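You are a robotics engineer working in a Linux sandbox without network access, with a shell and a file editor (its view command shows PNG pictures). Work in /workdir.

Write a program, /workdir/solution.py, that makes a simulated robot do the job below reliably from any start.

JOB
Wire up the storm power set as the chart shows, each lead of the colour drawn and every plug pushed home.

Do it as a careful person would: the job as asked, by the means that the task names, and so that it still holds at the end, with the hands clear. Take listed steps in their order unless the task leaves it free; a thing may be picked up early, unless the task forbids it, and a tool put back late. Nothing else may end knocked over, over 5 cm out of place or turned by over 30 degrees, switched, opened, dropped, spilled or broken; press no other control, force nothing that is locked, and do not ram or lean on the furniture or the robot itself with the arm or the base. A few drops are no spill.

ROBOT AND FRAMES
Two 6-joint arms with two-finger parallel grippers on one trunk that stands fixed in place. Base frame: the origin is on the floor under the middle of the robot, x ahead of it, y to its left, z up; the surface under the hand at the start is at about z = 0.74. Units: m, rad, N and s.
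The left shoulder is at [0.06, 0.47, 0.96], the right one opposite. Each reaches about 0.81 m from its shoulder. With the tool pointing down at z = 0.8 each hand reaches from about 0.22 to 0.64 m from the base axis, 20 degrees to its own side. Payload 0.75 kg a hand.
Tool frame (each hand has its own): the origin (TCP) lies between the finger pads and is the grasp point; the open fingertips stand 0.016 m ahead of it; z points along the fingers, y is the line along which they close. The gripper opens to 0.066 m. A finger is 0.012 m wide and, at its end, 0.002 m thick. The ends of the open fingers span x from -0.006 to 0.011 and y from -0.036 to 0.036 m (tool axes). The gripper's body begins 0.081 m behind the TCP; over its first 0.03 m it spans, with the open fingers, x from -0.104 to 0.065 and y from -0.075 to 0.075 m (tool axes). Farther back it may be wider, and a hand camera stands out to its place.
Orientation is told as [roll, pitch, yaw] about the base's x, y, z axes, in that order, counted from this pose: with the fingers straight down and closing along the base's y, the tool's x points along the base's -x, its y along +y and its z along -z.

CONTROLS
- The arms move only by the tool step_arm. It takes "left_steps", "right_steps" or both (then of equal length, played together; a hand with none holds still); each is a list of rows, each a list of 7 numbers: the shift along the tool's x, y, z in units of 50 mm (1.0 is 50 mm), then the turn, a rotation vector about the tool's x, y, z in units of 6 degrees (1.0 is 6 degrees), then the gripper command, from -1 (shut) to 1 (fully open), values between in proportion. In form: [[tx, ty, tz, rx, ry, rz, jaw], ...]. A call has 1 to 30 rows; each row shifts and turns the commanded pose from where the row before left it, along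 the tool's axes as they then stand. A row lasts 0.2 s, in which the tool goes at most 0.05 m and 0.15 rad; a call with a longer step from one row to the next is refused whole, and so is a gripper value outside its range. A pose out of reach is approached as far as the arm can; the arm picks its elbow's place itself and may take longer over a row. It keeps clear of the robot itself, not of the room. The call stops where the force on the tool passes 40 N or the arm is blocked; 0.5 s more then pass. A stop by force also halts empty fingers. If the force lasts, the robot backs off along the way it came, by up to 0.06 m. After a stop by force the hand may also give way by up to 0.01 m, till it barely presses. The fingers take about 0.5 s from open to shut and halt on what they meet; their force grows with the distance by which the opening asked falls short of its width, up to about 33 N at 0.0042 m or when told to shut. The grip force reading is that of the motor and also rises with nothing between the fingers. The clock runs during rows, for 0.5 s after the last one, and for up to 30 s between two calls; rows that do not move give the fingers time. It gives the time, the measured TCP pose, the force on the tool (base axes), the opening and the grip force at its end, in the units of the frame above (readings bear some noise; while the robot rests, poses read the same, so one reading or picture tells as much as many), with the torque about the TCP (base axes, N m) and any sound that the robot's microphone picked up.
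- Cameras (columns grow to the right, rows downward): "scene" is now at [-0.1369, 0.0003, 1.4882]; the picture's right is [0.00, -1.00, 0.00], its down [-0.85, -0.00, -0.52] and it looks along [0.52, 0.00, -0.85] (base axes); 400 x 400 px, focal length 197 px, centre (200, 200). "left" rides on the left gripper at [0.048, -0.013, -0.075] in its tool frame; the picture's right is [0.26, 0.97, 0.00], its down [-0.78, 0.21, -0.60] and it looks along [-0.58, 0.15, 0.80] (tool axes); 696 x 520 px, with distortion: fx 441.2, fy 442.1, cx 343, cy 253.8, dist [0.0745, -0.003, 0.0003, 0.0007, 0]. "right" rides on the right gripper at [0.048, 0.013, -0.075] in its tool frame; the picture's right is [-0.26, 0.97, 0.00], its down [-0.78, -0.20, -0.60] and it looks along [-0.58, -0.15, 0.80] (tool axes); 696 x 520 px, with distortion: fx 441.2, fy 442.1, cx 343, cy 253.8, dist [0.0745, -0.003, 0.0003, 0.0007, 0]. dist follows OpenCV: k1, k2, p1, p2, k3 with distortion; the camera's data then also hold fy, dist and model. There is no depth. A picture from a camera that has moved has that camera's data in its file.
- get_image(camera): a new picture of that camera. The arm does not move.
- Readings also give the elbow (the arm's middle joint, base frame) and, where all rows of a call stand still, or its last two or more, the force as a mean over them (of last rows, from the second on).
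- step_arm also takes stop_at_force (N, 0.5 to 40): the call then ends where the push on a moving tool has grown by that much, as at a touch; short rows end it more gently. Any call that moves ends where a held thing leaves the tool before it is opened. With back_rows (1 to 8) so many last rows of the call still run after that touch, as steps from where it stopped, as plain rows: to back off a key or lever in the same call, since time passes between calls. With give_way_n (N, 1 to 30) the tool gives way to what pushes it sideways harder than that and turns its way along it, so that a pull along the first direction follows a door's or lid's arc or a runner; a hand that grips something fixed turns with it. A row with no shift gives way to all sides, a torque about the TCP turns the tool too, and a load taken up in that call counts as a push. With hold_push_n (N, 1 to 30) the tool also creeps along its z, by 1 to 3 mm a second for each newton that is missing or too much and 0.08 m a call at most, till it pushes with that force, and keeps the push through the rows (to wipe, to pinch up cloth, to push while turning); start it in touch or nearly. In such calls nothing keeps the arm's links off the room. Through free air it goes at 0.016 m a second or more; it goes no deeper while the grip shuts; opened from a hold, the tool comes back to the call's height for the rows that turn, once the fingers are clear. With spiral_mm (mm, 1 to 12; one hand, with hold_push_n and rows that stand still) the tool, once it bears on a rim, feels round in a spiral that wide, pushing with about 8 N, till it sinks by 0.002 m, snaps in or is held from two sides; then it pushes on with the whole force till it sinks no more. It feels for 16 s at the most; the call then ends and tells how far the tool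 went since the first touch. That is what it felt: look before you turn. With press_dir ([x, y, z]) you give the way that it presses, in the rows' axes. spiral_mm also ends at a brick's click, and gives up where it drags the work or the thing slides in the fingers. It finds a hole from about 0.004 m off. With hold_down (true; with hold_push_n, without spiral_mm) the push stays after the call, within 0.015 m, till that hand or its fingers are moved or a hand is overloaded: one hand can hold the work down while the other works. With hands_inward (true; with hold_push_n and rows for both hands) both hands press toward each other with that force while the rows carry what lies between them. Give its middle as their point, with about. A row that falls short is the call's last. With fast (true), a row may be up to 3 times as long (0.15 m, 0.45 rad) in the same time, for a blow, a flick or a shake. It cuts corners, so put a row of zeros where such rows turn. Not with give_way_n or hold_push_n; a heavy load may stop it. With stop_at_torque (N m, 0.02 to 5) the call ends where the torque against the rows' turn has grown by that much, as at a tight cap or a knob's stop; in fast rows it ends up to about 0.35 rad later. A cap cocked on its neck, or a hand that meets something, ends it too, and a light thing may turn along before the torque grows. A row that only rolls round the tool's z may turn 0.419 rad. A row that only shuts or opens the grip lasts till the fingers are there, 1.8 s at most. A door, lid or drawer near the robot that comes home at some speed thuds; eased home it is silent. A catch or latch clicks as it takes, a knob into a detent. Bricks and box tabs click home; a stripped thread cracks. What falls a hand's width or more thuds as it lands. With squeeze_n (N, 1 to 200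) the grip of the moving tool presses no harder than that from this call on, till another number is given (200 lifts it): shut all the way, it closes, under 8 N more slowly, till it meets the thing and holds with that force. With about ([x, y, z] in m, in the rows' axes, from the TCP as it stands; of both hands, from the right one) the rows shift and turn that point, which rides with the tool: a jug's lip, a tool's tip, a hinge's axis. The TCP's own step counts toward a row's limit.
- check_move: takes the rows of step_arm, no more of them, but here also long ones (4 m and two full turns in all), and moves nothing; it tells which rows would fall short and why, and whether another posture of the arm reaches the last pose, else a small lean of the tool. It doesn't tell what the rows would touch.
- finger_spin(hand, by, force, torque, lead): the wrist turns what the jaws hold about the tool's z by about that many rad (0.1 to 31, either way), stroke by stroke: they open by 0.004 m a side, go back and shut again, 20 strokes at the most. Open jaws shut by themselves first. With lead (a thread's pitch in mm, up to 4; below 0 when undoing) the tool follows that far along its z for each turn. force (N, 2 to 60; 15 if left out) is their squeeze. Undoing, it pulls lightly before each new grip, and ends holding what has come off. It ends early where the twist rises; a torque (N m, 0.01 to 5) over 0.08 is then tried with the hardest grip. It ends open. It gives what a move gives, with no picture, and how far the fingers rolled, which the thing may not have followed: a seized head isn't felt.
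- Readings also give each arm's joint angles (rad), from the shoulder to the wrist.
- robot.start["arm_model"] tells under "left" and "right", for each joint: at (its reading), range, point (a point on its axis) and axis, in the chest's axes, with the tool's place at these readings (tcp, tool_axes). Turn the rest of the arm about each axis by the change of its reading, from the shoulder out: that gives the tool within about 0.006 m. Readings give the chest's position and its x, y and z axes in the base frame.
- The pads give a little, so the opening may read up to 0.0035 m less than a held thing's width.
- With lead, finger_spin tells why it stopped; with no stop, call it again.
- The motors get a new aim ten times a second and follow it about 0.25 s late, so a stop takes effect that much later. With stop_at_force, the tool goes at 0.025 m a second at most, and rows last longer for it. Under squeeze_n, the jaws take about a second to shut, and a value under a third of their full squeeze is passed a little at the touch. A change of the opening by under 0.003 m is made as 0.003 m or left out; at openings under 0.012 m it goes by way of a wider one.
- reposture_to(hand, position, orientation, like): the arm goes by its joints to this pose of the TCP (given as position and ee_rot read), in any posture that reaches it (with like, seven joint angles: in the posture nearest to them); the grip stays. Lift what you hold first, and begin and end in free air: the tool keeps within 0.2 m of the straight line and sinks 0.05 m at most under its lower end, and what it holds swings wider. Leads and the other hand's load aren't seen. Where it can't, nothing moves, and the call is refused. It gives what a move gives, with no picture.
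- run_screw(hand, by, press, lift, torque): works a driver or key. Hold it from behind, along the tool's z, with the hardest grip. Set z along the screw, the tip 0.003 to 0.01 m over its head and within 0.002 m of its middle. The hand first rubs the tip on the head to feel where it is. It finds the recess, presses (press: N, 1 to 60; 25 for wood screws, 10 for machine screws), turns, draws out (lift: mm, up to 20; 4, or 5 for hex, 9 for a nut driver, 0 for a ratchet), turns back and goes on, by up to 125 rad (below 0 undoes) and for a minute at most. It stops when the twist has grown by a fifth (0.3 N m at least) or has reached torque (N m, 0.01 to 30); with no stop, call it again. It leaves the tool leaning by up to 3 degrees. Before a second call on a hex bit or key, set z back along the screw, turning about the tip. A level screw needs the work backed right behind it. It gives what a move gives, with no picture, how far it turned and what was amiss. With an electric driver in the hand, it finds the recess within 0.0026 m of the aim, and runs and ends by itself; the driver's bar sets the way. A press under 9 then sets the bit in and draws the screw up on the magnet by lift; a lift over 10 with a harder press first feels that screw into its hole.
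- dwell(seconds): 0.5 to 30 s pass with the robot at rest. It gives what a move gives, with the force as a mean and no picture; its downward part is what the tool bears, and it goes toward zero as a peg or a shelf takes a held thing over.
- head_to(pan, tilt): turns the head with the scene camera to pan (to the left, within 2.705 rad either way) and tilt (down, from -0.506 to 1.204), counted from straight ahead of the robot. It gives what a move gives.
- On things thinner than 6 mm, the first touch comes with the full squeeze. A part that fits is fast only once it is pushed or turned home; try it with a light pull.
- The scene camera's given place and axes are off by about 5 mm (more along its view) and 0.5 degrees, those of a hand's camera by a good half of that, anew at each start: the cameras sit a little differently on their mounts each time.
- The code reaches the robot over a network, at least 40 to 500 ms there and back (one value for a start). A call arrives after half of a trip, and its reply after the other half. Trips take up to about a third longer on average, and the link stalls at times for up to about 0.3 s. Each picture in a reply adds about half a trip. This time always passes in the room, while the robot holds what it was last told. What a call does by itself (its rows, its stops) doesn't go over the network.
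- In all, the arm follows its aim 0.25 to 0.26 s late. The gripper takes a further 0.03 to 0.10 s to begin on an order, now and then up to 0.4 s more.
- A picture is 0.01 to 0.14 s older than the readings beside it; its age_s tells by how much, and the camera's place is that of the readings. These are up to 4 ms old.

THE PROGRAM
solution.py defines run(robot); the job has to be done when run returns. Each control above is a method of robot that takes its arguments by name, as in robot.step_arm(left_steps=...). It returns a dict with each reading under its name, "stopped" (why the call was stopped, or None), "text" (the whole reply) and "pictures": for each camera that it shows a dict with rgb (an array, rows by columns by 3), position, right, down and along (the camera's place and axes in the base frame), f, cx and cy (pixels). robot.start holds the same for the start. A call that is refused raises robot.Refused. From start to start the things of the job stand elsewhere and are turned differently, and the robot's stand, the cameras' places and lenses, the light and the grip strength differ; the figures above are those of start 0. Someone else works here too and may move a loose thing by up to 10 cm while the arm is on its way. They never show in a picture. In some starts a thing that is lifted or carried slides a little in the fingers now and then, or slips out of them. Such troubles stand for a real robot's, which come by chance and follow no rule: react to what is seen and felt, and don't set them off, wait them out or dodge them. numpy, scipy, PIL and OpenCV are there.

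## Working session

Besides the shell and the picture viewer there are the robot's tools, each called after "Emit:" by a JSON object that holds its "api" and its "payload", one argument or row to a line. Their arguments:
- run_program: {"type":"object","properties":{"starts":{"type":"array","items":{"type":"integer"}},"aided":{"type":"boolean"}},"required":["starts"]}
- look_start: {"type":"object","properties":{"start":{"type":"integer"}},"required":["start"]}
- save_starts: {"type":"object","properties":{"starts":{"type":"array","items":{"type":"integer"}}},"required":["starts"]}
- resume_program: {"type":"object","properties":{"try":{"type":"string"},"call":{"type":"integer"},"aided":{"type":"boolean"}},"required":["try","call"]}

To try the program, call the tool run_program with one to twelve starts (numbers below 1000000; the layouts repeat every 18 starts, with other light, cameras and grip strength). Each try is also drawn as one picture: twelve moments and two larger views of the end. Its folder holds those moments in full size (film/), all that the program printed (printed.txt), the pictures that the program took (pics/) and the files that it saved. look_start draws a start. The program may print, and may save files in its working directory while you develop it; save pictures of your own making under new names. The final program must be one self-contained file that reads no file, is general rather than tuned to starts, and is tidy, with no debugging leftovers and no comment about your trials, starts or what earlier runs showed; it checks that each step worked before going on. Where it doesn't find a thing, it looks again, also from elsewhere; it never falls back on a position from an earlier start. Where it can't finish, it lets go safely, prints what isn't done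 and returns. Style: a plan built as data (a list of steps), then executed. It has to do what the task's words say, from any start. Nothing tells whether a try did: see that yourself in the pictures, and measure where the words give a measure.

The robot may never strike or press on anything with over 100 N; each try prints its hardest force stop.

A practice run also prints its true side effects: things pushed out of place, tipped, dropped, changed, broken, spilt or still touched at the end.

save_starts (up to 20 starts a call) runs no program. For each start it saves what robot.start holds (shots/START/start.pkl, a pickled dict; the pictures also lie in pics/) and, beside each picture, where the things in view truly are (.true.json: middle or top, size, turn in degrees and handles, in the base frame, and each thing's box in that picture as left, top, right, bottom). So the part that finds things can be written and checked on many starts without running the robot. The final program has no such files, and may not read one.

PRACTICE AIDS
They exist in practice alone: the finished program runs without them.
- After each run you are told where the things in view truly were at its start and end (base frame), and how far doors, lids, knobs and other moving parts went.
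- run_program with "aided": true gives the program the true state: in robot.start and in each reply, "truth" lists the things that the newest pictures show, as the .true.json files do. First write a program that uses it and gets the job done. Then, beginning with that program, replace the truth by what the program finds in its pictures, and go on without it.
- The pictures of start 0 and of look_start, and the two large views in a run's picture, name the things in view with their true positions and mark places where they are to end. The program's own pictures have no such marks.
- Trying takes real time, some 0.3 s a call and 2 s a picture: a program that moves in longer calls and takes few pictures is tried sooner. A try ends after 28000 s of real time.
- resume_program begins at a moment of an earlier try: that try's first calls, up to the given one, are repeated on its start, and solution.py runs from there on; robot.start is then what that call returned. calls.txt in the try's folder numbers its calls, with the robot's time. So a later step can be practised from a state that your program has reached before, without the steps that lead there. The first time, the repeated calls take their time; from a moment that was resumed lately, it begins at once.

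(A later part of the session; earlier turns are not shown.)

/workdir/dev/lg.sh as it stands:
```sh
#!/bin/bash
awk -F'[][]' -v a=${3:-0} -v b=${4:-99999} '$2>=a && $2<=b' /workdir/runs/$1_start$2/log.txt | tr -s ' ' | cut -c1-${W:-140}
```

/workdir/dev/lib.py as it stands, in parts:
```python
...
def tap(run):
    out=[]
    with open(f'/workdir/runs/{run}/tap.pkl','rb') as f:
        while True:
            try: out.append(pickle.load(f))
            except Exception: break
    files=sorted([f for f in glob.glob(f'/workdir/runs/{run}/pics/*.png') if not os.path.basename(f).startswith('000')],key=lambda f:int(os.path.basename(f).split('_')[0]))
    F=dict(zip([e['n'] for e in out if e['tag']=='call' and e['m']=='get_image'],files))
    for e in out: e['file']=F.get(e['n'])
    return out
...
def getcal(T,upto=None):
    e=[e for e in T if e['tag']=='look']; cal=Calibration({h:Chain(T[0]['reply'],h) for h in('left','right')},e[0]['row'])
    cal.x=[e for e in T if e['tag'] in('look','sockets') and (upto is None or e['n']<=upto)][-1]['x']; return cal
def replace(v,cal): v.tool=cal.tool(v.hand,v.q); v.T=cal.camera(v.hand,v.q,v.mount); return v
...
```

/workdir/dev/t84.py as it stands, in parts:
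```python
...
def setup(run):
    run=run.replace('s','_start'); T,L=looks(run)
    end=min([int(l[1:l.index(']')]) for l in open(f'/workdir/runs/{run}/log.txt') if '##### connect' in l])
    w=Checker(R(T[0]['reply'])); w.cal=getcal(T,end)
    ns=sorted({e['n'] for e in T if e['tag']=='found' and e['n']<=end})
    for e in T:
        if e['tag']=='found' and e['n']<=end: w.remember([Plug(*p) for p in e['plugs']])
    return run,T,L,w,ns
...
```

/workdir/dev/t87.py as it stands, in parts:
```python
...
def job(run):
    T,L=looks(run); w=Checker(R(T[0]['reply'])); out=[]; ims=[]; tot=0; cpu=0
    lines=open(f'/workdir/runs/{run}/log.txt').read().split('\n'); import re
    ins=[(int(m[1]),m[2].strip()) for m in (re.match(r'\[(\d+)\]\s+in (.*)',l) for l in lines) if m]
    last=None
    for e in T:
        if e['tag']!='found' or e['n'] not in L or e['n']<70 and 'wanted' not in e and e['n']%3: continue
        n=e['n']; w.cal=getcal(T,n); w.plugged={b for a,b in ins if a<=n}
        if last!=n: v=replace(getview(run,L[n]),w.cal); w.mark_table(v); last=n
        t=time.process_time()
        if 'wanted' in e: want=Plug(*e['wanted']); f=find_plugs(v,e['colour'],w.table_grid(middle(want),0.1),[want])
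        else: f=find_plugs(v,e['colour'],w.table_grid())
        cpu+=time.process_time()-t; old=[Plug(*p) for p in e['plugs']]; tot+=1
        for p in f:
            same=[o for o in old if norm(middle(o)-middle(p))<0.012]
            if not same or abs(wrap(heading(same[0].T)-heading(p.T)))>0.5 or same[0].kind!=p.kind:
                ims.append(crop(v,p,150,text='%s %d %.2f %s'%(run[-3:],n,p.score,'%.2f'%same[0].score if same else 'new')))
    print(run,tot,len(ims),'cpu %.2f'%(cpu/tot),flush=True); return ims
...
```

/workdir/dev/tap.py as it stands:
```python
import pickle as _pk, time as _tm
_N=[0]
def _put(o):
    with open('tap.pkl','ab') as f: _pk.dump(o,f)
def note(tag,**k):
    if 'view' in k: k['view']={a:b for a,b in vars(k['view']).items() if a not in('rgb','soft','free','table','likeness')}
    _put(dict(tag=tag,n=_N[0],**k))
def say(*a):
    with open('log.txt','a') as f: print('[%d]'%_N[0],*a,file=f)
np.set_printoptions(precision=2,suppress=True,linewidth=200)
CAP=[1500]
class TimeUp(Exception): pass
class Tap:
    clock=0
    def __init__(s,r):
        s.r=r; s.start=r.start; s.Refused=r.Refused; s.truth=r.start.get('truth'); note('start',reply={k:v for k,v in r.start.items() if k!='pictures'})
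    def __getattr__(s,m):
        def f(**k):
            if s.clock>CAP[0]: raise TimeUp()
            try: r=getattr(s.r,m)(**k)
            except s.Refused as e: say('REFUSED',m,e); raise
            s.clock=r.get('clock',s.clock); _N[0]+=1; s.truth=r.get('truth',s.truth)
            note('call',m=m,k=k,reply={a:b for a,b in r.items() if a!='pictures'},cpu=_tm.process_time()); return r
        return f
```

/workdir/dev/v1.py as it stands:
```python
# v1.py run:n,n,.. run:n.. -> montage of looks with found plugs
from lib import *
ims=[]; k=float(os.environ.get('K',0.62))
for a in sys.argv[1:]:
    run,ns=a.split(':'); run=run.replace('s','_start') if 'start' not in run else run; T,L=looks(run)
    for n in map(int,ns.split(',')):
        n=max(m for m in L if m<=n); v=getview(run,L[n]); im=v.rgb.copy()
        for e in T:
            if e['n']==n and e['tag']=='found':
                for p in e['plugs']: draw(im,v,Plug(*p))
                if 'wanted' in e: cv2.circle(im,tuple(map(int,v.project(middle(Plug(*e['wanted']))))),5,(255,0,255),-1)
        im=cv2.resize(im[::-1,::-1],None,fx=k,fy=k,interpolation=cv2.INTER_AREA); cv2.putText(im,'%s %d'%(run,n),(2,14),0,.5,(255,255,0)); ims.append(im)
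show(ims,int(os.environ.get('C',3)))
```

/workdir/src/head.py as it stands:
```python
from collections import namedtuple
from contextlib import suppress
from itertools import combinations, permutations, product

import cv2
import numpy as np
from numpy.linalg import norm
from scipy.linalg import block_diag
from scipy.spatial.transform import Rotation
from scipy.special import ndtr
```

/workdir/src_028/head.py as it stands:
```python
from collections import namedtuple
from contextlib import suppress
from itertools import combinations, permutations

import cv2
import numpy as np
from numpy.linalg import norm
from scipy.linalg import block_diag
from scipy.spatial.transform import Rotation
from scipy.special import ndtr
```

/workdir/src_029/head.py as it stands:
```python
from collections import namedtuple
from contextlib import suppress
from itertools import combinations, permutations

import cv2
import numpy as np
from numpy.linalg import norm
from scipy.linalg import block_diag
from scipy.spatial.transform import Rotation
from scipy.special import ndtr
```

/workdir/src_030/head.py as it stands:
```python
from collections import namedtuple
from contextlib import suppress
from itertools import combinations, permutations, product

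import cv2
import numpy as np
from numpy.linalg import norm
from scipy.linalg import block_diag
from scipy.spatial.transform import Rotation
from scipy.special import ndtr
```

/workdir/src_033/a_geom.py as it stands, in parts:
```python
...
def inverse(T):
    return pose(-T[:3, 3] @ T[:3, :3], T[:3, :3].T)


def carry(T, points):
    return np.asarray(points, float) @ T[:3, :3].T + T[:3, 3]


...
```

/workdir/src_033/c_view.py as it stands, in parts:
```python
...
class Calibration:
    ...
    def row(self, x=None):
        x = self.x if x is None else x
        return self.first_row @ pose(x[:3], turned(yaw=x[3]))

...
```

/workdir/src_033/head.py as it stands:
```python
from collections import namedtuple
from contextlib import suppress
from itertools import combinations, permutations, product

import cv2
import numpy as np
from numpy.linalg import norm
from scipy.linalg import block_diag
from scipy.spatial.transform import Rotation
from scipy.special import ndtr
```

```bash
cd /workdir; dev/lg.sh 034 162 328 430 | grep -v -e push -e ' at ' -e socket -e landings -e ' room' -e search -e lower -e crowded -e down.\\[.*\\[ | cut -c1-130; echo; dev/lg.sh 034 174 216 340 | grep -v -e push -e ' at ' -e socket -e landings -e ' room' -e search -e lower | cut -c1-130
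```

```text
[332] in lamp
[332] choose [('0.79 0.2', 'usb', array([-226., -85.]), 'LAMP')]
[332] ===== LAMP
[334] TROUBLE the white plug isn't where it was
[340] choose [('0.81 0.2', 'usb', array([-163., 14.]), 'LAMP')]
[340] ===== LAMP
[342] near left [0.43 0. 0. ] barrel 0.81 moved 2 turn 0.00 [-163.48 13.81 -32.46] -82.0
[348] gentle 12.3 10.1
[349] width 11.9 ['barrel'] 30.2
[350] lay down [-150. 40. -33.5] -82.0 (0.43, 0.75, 0.0)
[357] ===== LAMP
[359] near left [0.43 0. 0. ] usb 0.78 moved 9 turn 0.68 [-148.61 48.73 -32.55] -43.0
[361] near left [0.43 0. 0. ] barrel 0.80 moved 3 turn 0.02 [-148.95 50.23 -30.2 ] -44.0
[367] gentle 12.3 9.9
[368] width 11.9 ['barrel'] 29.6
[369] lay down [-150. 40. -33.5] -44.0 (0.43, -0.75, 0.0)
[376] ===== LAMP
[378] near left [0.43 0. 0. ] barrel 0.81 moved 10 turn 0.03 [-157.53 46.03 -32.49] -46.0
[384] gentle 12.3 9.8
[385] width 11.9 ['barrel'] 30.4
[386] lay down [-150. 40. -33.5] -46.0 (0.43, 0.75, 0.0)
[393] ===== LAMP
[395] near left [0.43 0. 0. ] usb 0.78 moved 4 turn 0.36 [-152.42 41.67 -30.81] -25.0
[397] near left [0.43 0. 0. ] usb 0.75 moved 2 turn 0.00 [-151.65 41.17 -32.99] -25.0
[403] gentle 12.3 10.3
[404] width 11.9 ['barrel'] 30.7
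[405] lay down [-190. 40. -33.5] -25.0 (0.43, -0.75, 0.0)
[412] TROUBLE no grasp of the white plug serves for LAMP
[412] choose [('0.80 0.2', 'barrel', array([-190., 40.]), 'LAMP')]
[412] ===== LAMP
[414] near left [0.43 0. 0. ] barrel 0.80 moved 9 turn 0.19 [-198.14 36.61 -32.02] -14.0
[420] gentle 12.3 9.6
[421] width 11.9 ['barrel'] 30.1
[422] lay down [-190. 80. -33.5] -14.0 (0.43, 0.75, 0.0)
[429] ===== LAMP

[217] in lamp
[217] choose [('0.93 0.0', 'usb', array([-108., -124.]), 'LAMP')]
[217] ===== LAMP
[220] TROUBLE the white plug isn't where it was
[224] choose [('0.87 0.2', 'usb', array([-122., -22.]), 'LAMP')]
[224] ===== LAMP
[226] near right [0.27 0. 0. ] barrel 0.81 moved 3 turn 0.01 [-121.18 -24.37 -32.15] -98.0
[226] crowded True 0.016 54.0 0.0
[233] down [-0.1 0.4 0.25 -2.36 0.37 5.52] [-6. -7.4 1.8]
[234] gentle 12.4 9.3
[235] width 12.0 ['barrel'] 23.8
[236] lay down [-110. -80. -33.5] -98.0 (0.27, 0.75, 0.0)
[244] ===== LAMP
[247] TROUBLE the white plug isn't where it was
[249] choose [('0.71 0.0', 'usb', array([-120., -32.]), 'LAMP')]
[249] ===== LAMP
[251] near right [0.35 0. 0. ] usb 0.72 moved 2 turn 0.04 [-119.24 -34.02 -34.66] -64.0
[251] crowded True 0.024 57.0 33.0
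[258] down [-1.01 -0.32 -0.58 -1.08 -3.86 -5.14] [-5.2 -6.4 2.3]
[259] gentle 17.4 10.6
[260] lifted 17.4
[263] squared 8.6 0.5
[264] width 4.4 [] 0.2
[265] TROUBLE the fingers didn't close on the white plug alone
[269] choose [('0.73 0.0', 'barrel', array([-114., -7.]), 'LAMP')]
[269] ===== LAMP
[271] near right [0.35 0. 0. ] usb 0.73 moved 1 turn 0.09 [-113.24 -7.96 -32.97] -36.0
[271] crowded True 0.0 34.0 26.0
[277] down [-0.44 0.77 -0.09 3.5 0.66 0.23] [-3. -3.9 2.2]
[278] gentle 12.4 8.3
[279] width 12.0 ['barrel'] 23.9
[280] lay down [-150. -0. -33.5] -36.0 (0.35, 0.75, 0.0)
[288] ===== LAMP
[291] near right [0.35 0. 0. ] usb 0.82 moved 10 turn 0.05 [-150.24 -10.28 -31.73] -38.0
[291] crowded True 0.008 104.0 0.0
[298] down [ 1.39 -0.49 0.64 2.49 0.96 -0.46] [ 4.3 6. -3.1]
[299] gentle 20.2 9.1
[300] lifted 20.2
[300] width 20.2 [] 9.7
[302] TROUBLE the fingers didn't close on the white plug alone
[304] choose [('0.82 0.0', 'usb', array([-174., -23.]), 'LAMP')]
[304] ===== LAMP
[306] near right [0.35 0. 0. ] usb 0.82 moved 9 turn 0.07 [-164.57 -24.59 -32.81] -42.0
[306] crowded True 0.0 64.0 28.0
[312] down [-0.8 1.55 2.4 -2.48 -4.4 5.89] [-2. 0.7 5.4]
[313] gentle 19.5 10.3
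[314] lifted 19.5
[314] width 19.5 [] 9.8
[316] TROUBLE the fingers didn't close on the white plug alone
[318] choose [('0.82 0.0', 'usb', array([-189., -36.]), 'LAMP')]
[318] ===== LAMP
[318] TROUBLE the white plug is hemmed in
[324] tug left [-188.95 -36.03 -33.5 ] [-166.95 70.97 -33.5 ] -113.0 [45. 77.94 0. ]
[333] cord 2 [-167.95 82.97 -33.5 ] -124.0 2.3 10.9
[335] HEARD pop
[335] tugged 2.3 [ 5.9 -7.2 -1.5]
[340] examine SUN- 0.63 x -1.5 yaw -2
[340] examine SUN+ 0.73 x -1.8 yaw -1
```

```bash
cd /workdir/dev; rm -f ../v/a.png; K=0.7 C=3 python3 v1.py 034s162:338,343,362,380 034s174:226,247,256,272,294
```

```text
(no output)
```

View /workdir/v/a.png

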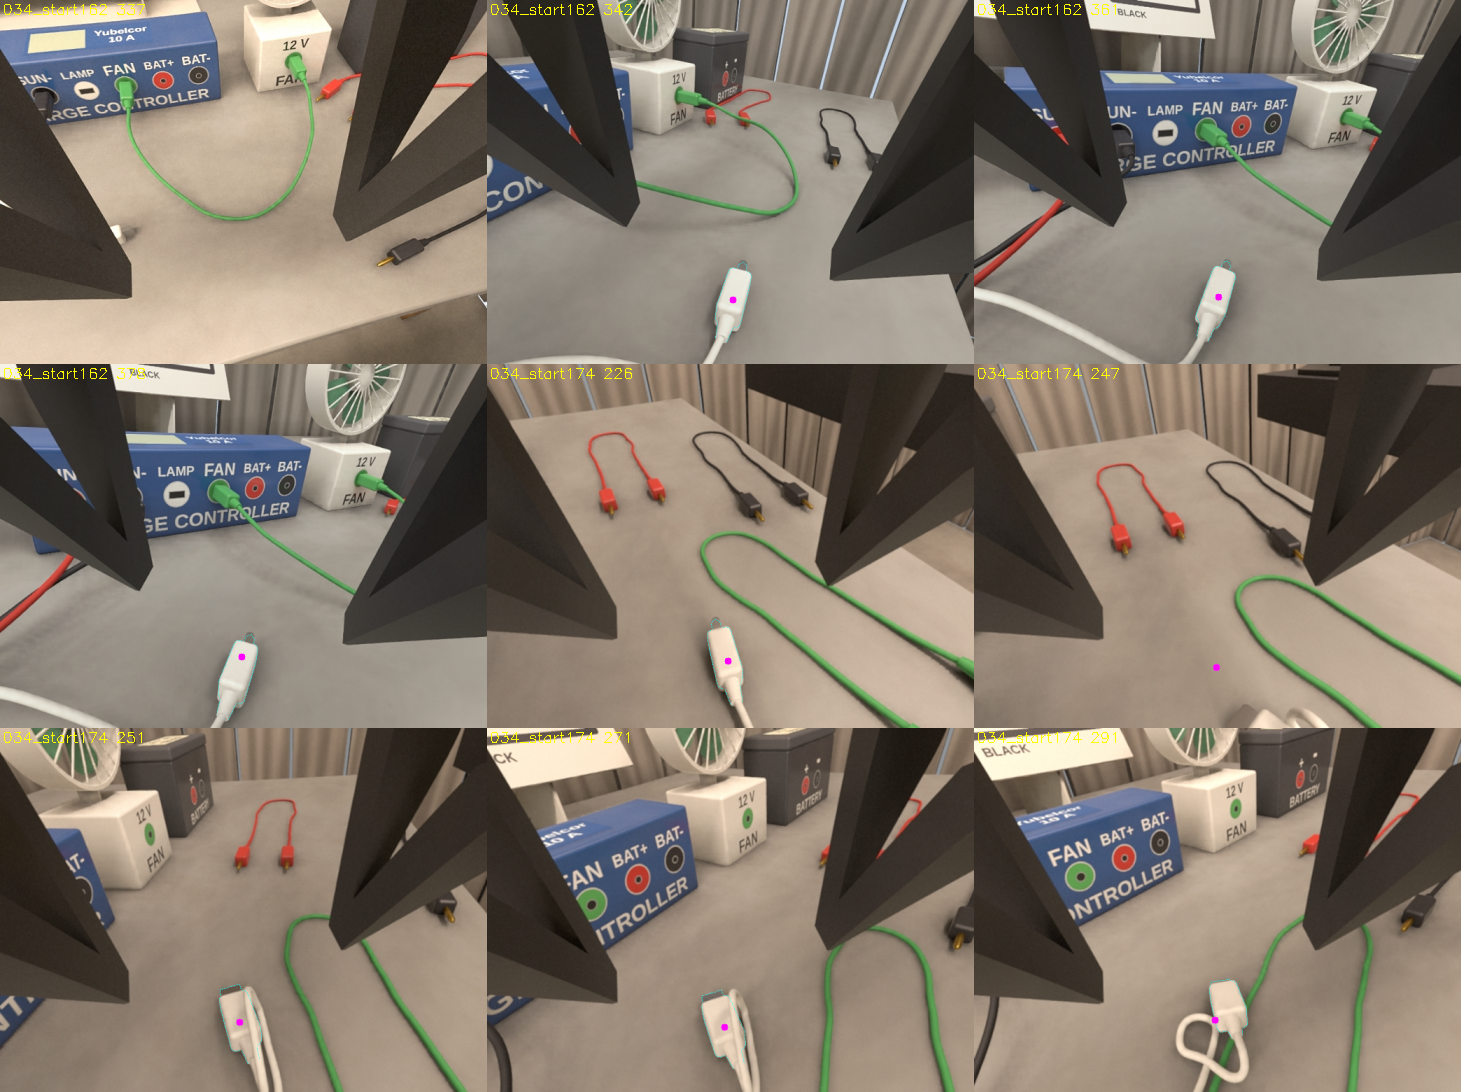

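```bash
cd /workdir/dev; cat > t88.py <<'E'
from lib import *
import re
for run in sys.argv[1:]:
    run=run.replace('s','_start'); T=tap(run); cal=getcal(T)
    lines=open(f'/workdir/runs/{run}/log.txt').read().split('\n')
    i=[k for k,l in enumerate(lines) if '##### connect' in l and 'white' in l][0]; a=int(lines[i][1:lines[i].index(']')])
    ev={}
    for l in lines[i:]:
        m=re.match(r'\[(\d+)\]\s+(in \S+|lay down.*|width \S+|for .*)',l)
        if m: ev.setdefault(int(m[1]),[]).append(re.sub(r'\s+',' ',m[2])[:50])
    print('==',run); last=None
    for e in T:
        if e['tag']=='call' and a<=e['n']<a+int(os.environ.get('N',100)):
            if e['n'] in ev: print('     ',e['n'],ev[e['n']])
            if e['m']=='get_image':
                W=[t for t in e['reply'].get('truth',[]) if 'white' in str(t.get('name',t)) and 'plug' in str(t.get('name',t))]
                if last is None and W: print(W[0]); last=''
                s=' | '.join('%s z%.1f %s'%((carry(inverse(cal.row()),t['middle'])[:2]*1e3).round(),t['middle'][2]*1e3-740,t.get('turn')) for t in W if t['middle'][2]<0.76)
                if s and s!=last: print(e['n'],s); last=s
E
N=70 python3 t88.py 034s174 | cut -c1-400
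```

```text
== 034_start174
{'name': 'white plug', 'centre': [0.482, -0.214, 0.746], 'size': [0.013, 0.013, 0.048], 'yaw': -169.0, 'tilt': 90, 'foot_top_z': [0.74, 0.753]}Traceback (most recent call last):
  File "/workdir/dev/t88.py", line 18, in <module>
    s=' | '.join('%s z%.1f %s'%((carry(inverse(cal.row()),t['middle'])[:2]*1e3).round(),t['middle'][2]*1e3-740,t.get('turn')) for t in W if t['middle'][2]<0.76)
  File "/workdir/dev/t88.py", line 18, in <genexpr>
    s=' | '.join('%s z%.1f %s'%((carry(inverse(cal.row()),t['middle'])[:2]*1e3).round(),t['middle'][2]*1e3-740,t.get('turn')) for t in W if t['middle'][2]<0.76)
                                                                                                                                            ~^^^^^^^^^^
KeyError: 'middle'
```

```bash
cd /workdir; ls; wc -l src/*; cat dev/build.sh
```

```text
__pycache__
dev
pics
runs
shots
solution.py
src
src_024
src_028
src_029
src_030
src_033
start0
v
   137 src/a_geom.py
    58 src/b_set.py
   238 src/c_view.py
   297 src/d_plug.py
   114 src/e_hand.py
   226 src/f_cell.py
   101 src/g_grasp.py
   386 src/h_fetch.py
    11 src/head.py
   202 src/i_insert.py
   128 src/j_review.py
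    34 src/z_plan.py
  1932 total
#!/bin/bash
# build.sh [experiment file]: development build; build.sh final: tidy build
cd /workdir
if [ "$1" = final ]; then cat src/head.py src/[a-z]_*.py | grep -v '#D$' > solution.py
elif [ -n "$1" ]; then cat src/head.py dev/tap.py src/[a-z]_*.py $1 > solution.py
else cat src/head.py dev/tap.py src/[a-z]_*.py > solution.py; fi
python3 -m py_compile solution.py && python3 dev/names.py && wc -l solution.py
```

```bash
cd /workdir; cat src/head.py src/a_geom.py src/b_set.py
```

```text
from collections import namedtuple
from contextlib import suppress
from itertools import combinations, permutations, product

import cv2
import numpy as np
from numpy.linalg import norm
from scipy.linalg import block_diag
from scipy.spatial.transform import Rotation
from scipy.special import ndtr

# ---------------------------------------------------------------- rigid poses (4 x 4)

def rot(vector):
    return cv2.Rodrigues(np.asarray(vector, float))[0]


def rotvec(R):
    return Rotation.from_matrix(R).as_rotvec()


def cross(a, b):
    return np.array([a[1] * b[2] - a[2] * b[1], a[2] * b[0] - a[0] * b[2], a[0] * b[1] - a[1] * b[0]])


def pose(p=(0, 0, 0), R=np.eye(3)):
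    T = np.eye(4)
    T[:3, :3], T[:3, 3] = R, p
    return T


def nudge(x):
    """Pose from a shift and a rotation vector."""
    return pose(x[:3], rot(x[3:6]))


def turned(roll=0.0, pitch=0.0, yaw=0.0):
    return rot([0, 0, yaw]) @ rot([0, pitch, 0]) @ rot([roll, 0, 0])


def inverse(T):
    return pose(-T[:3, 3] @ T[:3, :3], T[:3, :3].T)


def carry(T, points):
    return np.asarray(points, float) @ T[:3, :3].T + T[:3, 3]


def shifted(T, by):
    return pose(T[:3, 3] + by, T[:3, :3])


def gap(A, B):
    """Shift and rotation vector, in base axes, that take B to A."""
    return np.r_[A[:3, 3] - B[:3, 3], rotvec(A[:3, :3] @ B[:3, :3].T)]


def blend(A, B, part):
    d = gap(B, A) * part
    return pose(A[:3, 3] + d[:3], rot(d[3:]) @ A[:3, :3])


def squared_up(M):
    u, _, vt = np.linalg.svd(M)
    return u @ vt


def wrap(angle):
    return (angle + np.pi) % (2 * np.pi) - np.pi


def heading(T):
    return np.arctan2(T[1, 0], T[0, 0])


DOWN = np.diag([-1.0, 1.0, -1.0])


def tool_pose(p, tilt=0.0, yaw=0.0, roll=0.0):
    """Fingers down, their tips swung by tilt toward yaw, the hand leaning sideways by roll."""
    return pose(p, turned(roll, 0, yaw) @ rot([0, -tilt, 0]) @ DOWN)


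# ---------------------------------------------------------------- kinematics

JOINTS = [0, 1, 3, 4, 5, 6]


class Chain:
    """One arm's joints: waist, shoulder, elbow and a wrist whose three axes meet."""

    def __init__(self, start, hand):
        model = start["arm_model"][hand]
        chest = pose(start["chest position"], squared_up(np.array(start["chest axes"]).T))
        self.zero = np.array(model["at"], float)[JOINTS]
        self.limits = np.array(model["range"], float)[JOINTS]
        self.points = carry(chest, model["point"])[JOINTS]
        axes = np.array(model["axis"], float)[JOINTS] @ chest[:3, :3].T
        self.axes = axes / np.linalg.norm(axes, axis=1, keepdims=True)
        self.tool = chest @ pose(model["tcp"], squared_up(np.array(model["tool_axes"]).T))
        self.wrist = carry(inverse(self.tool), self.points[4])

    def forward(self, q, jacobian=False):
        R, t, points, axes = np.eye(3), np.zeros(3), [], []
        for point, axis, angle in zip(self.points, self.axes, q - self.zero):
            points.append(R @ point + t)
            axes.append(R @ axis)
            R = R @ rot(axis * angle)
            t = points[-1] - R @ point
        T = pose(t, R) @ self.tool
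        if not jacobian:
            return T
        return T, np.vstack([cross(np.transpose(axes), (T[:3, 3] - points).T), np.transpose(axes)])

    def refine(self, T, q, rounds=4, damping=1e-7):
        """Joint angles near q that give the pose T."""
        weight = np.array([1, 1, 1, 0.2, 0.2, 0.2])
        for _ in range(rounds):
            now, J = self.forward(q, True)
            J = J * weight[:, None]
            q = q + np.linalg.solve(J.T @ J + damping * np.eye(6), J.T @ (gap(T, now) * weight))
        return q

    def solve(self, T):
        """Joint angles for T with the elbow up and the wrist bent down; None out of reach."""
        def angle(axis, a, b):
            return np.arctan2(axis @ cross(a, b), a @ b - (a @ axis) * (b @ axis))

        a, (_, shoulder, elbow, _, wrist, _) = self.axes, self.points
        upper, fore, goal = elbow - shoulder, wrist - elbow, carry(T, self.wrist) - shoulder
        cosine = (goal @ goal - upper @ upper - fore @ fore) / (2 * norm(upper) * norm(fore))
        if abs(cosine) > 0.995:
            return None
        d = np.zeros(6)
        d[0] = angle(a[0], wrist - shoulder, goal)
        d[2] = np.arccos(cosine) - angle(a[2], upper, fore)
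        d[1] = angle(a[1], upper + rot(a[2] * d[2]) @ fore, rot(-a[0] * d[0]) @ goal)
        rest = (rot(a[0] * d[0]) @ rot(a[1] * d[1]) @ rot(a[2] * d[2])).T @ T[:3, :3] @ self.tool[:3, :3].T
        last = rest @ a[5]
        d[3] = angle(a[3], a[5], last)
        d[4] = angle(a[4], a[5], rot(-a[3] * d[3]) @ last)
        d[5] = angle(a[5], a[4], (rot(a[3] * d[3]) @ rot(a[4] * d[4])).T @ rest @ a[4])
        return wrap(self.zero + d)

    def margin(self, q):
        return min(np.min(q - self.limits[:, 0]), np.min(self.limits[:, 1] - q))


# ---------------------------------------------------------------- the power set

# Row axes: origin amid the controller's sockets, x into the devices, y to the left, z up.
Socket = namedtuple("Socket", "device y colour kind")
SOCKETS = {
    "solar +": Socket("solar", 0.405, "red", "banana"),
    "solar -": Socket("solar", 0.365, "black", "banana"),
    "lamp": Socket("lamp", 0.215, "white", "barrel"),
    "SUN+": Socket("controller", 0.10, "red", "banana"),
    "SUN-": Socket("controller", 0.06, "black", "banana"),
    "LAMP": Socket("controller", 0.02, "white", "usb"),
    "FAN": Socket("controller", -0.02, "green", "barrel"),
    "BAT+": Socket("controller", -0.06, "red", "banana"),
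    "BAT-": Socket("controller", -0.10, "black", "banana"),
    "fan": Socket("fan", -0.215, "green", "barrel"),
    "battery +": Socket("battery", -0.365, "red", "banana"),
    "battery -": Socket("battery", -0.405, "black", "banana"),
}
# Of two leads of one colour, one belongs to the left side (1) and one to the right (-1).
Lead = namedtuple("Lead", "colour ends side")
LEADS = [Lead("red", ("SUN+", "solar +"), 1), Lead("black", ("SUN-", "solar -"), 1),
         Lead("white", ("LAMP", "lamp"), 0), Lead("green", ("FAN", "fan"), 0),
         Lead("red", ("BAT+", "battery +"), -1), Lead("black", ("BAT-", "battery -"), -1)]
LEAD_OF = {name: lead for lead in LEADS for name in lead.ends}
LEAD_SPAN = 0.38
SOCKET_HEIGHT = 0.04
TABLE_Z = 0.74
TABLE_SPAN = (-0.33, 0.06), (-0.62, 0.62)
PAINT = {"red": (200, 40, 35), "black": (35, 35, 35), "white": (215, 215, 210), "green": (55, 150, 65),
         "solar": (160, 162, 158), "lamp": (195, 150, 20), "controller": (40, 65, 115),
         "fan": (205, 200, 195), "battery": (45, 45, 48), "hole": (15, 15, 15)}

# Plug axes: origin amid the body's front face, x along the pin, z up.
Kind = namedtuple("Kind", "half_width pin_length pin_half_width pin_half_height")
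KINDS = {"banana": Kind(0.0065, 0.016, 0.002, 0.002), "barrel": Kind(0.0065, 0.010, 0.00275, 0.00275),
         "usb": Kind(0.008, 0.009, 0.006, 0.00225)}
BODY_LENGTH, HALF_HEIGHT = 0.028, 0.0065
BODY_MIDDLE = np.array([-BODY_LENGTH / 2, 0, 0])

# One finger (tool axes, y counted from its pad).
FINGER = np.array([[-0.007, 0, 0.017], [0.007, 0, 0.017], [-0.007, 0.003, 0.017], [0.007, 0.003, 0.017],
                   [-0.022, 0.005, -0.06], [0.027, 0.005, -0.06], [-0.022, 0.03, -0.06], [0.027, 0.03, -0.06]])

# Boxes round the devices: x from, to, y from, to, top (row axes).
DEVICES = np.array([
    [0, 0.045, 0.333, 0.437, 0.034], [0.085, 0.25, 0.28, 0.49, 0.19],
    [0, 0.07, 0.173, 0.257, 0.033], [0.002, 0.07, 0.195, 0.235, 0.13], [0.012, 0.06, 0.181, 0.249, 0.13],
    [0, 0.06, -0.124, 0.124, 0.039], [0.1, 0.35, -0.35, 0.35, 0.36],
    [0, 0.07, -0.257, -0.173, 0.033], [0.016, 0.06, -0.277, -0.153, 0.145], [0.016, 0.06, -0.26, -0.17, 0.17],
    [-0.001, 0.065, -0.462, -0.309, 0.064]])

# Boxes round the gripper's rail, wrist, cameras and camera arm: from, to along the tool's x, y, z.
HAND_BOXES = [
    [-0.03, 0.03, -0.075, 0.075, -0.105, -0.078], [-0.035, 0.035, -0.035, 0.035, -0.23, -0.105],
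    [0.03, 0.065, -0.03, 0.03, -0.1, -0.072], [-0.104, -0.06, -0.025, 0.025, -0.14, -0.099],
    [-0.115, -0.104, -0.025, 0.025, -0.143, -0.12], [-0.06, -0.035, -0.025, 0.025, -0.135, -0.105]]
```

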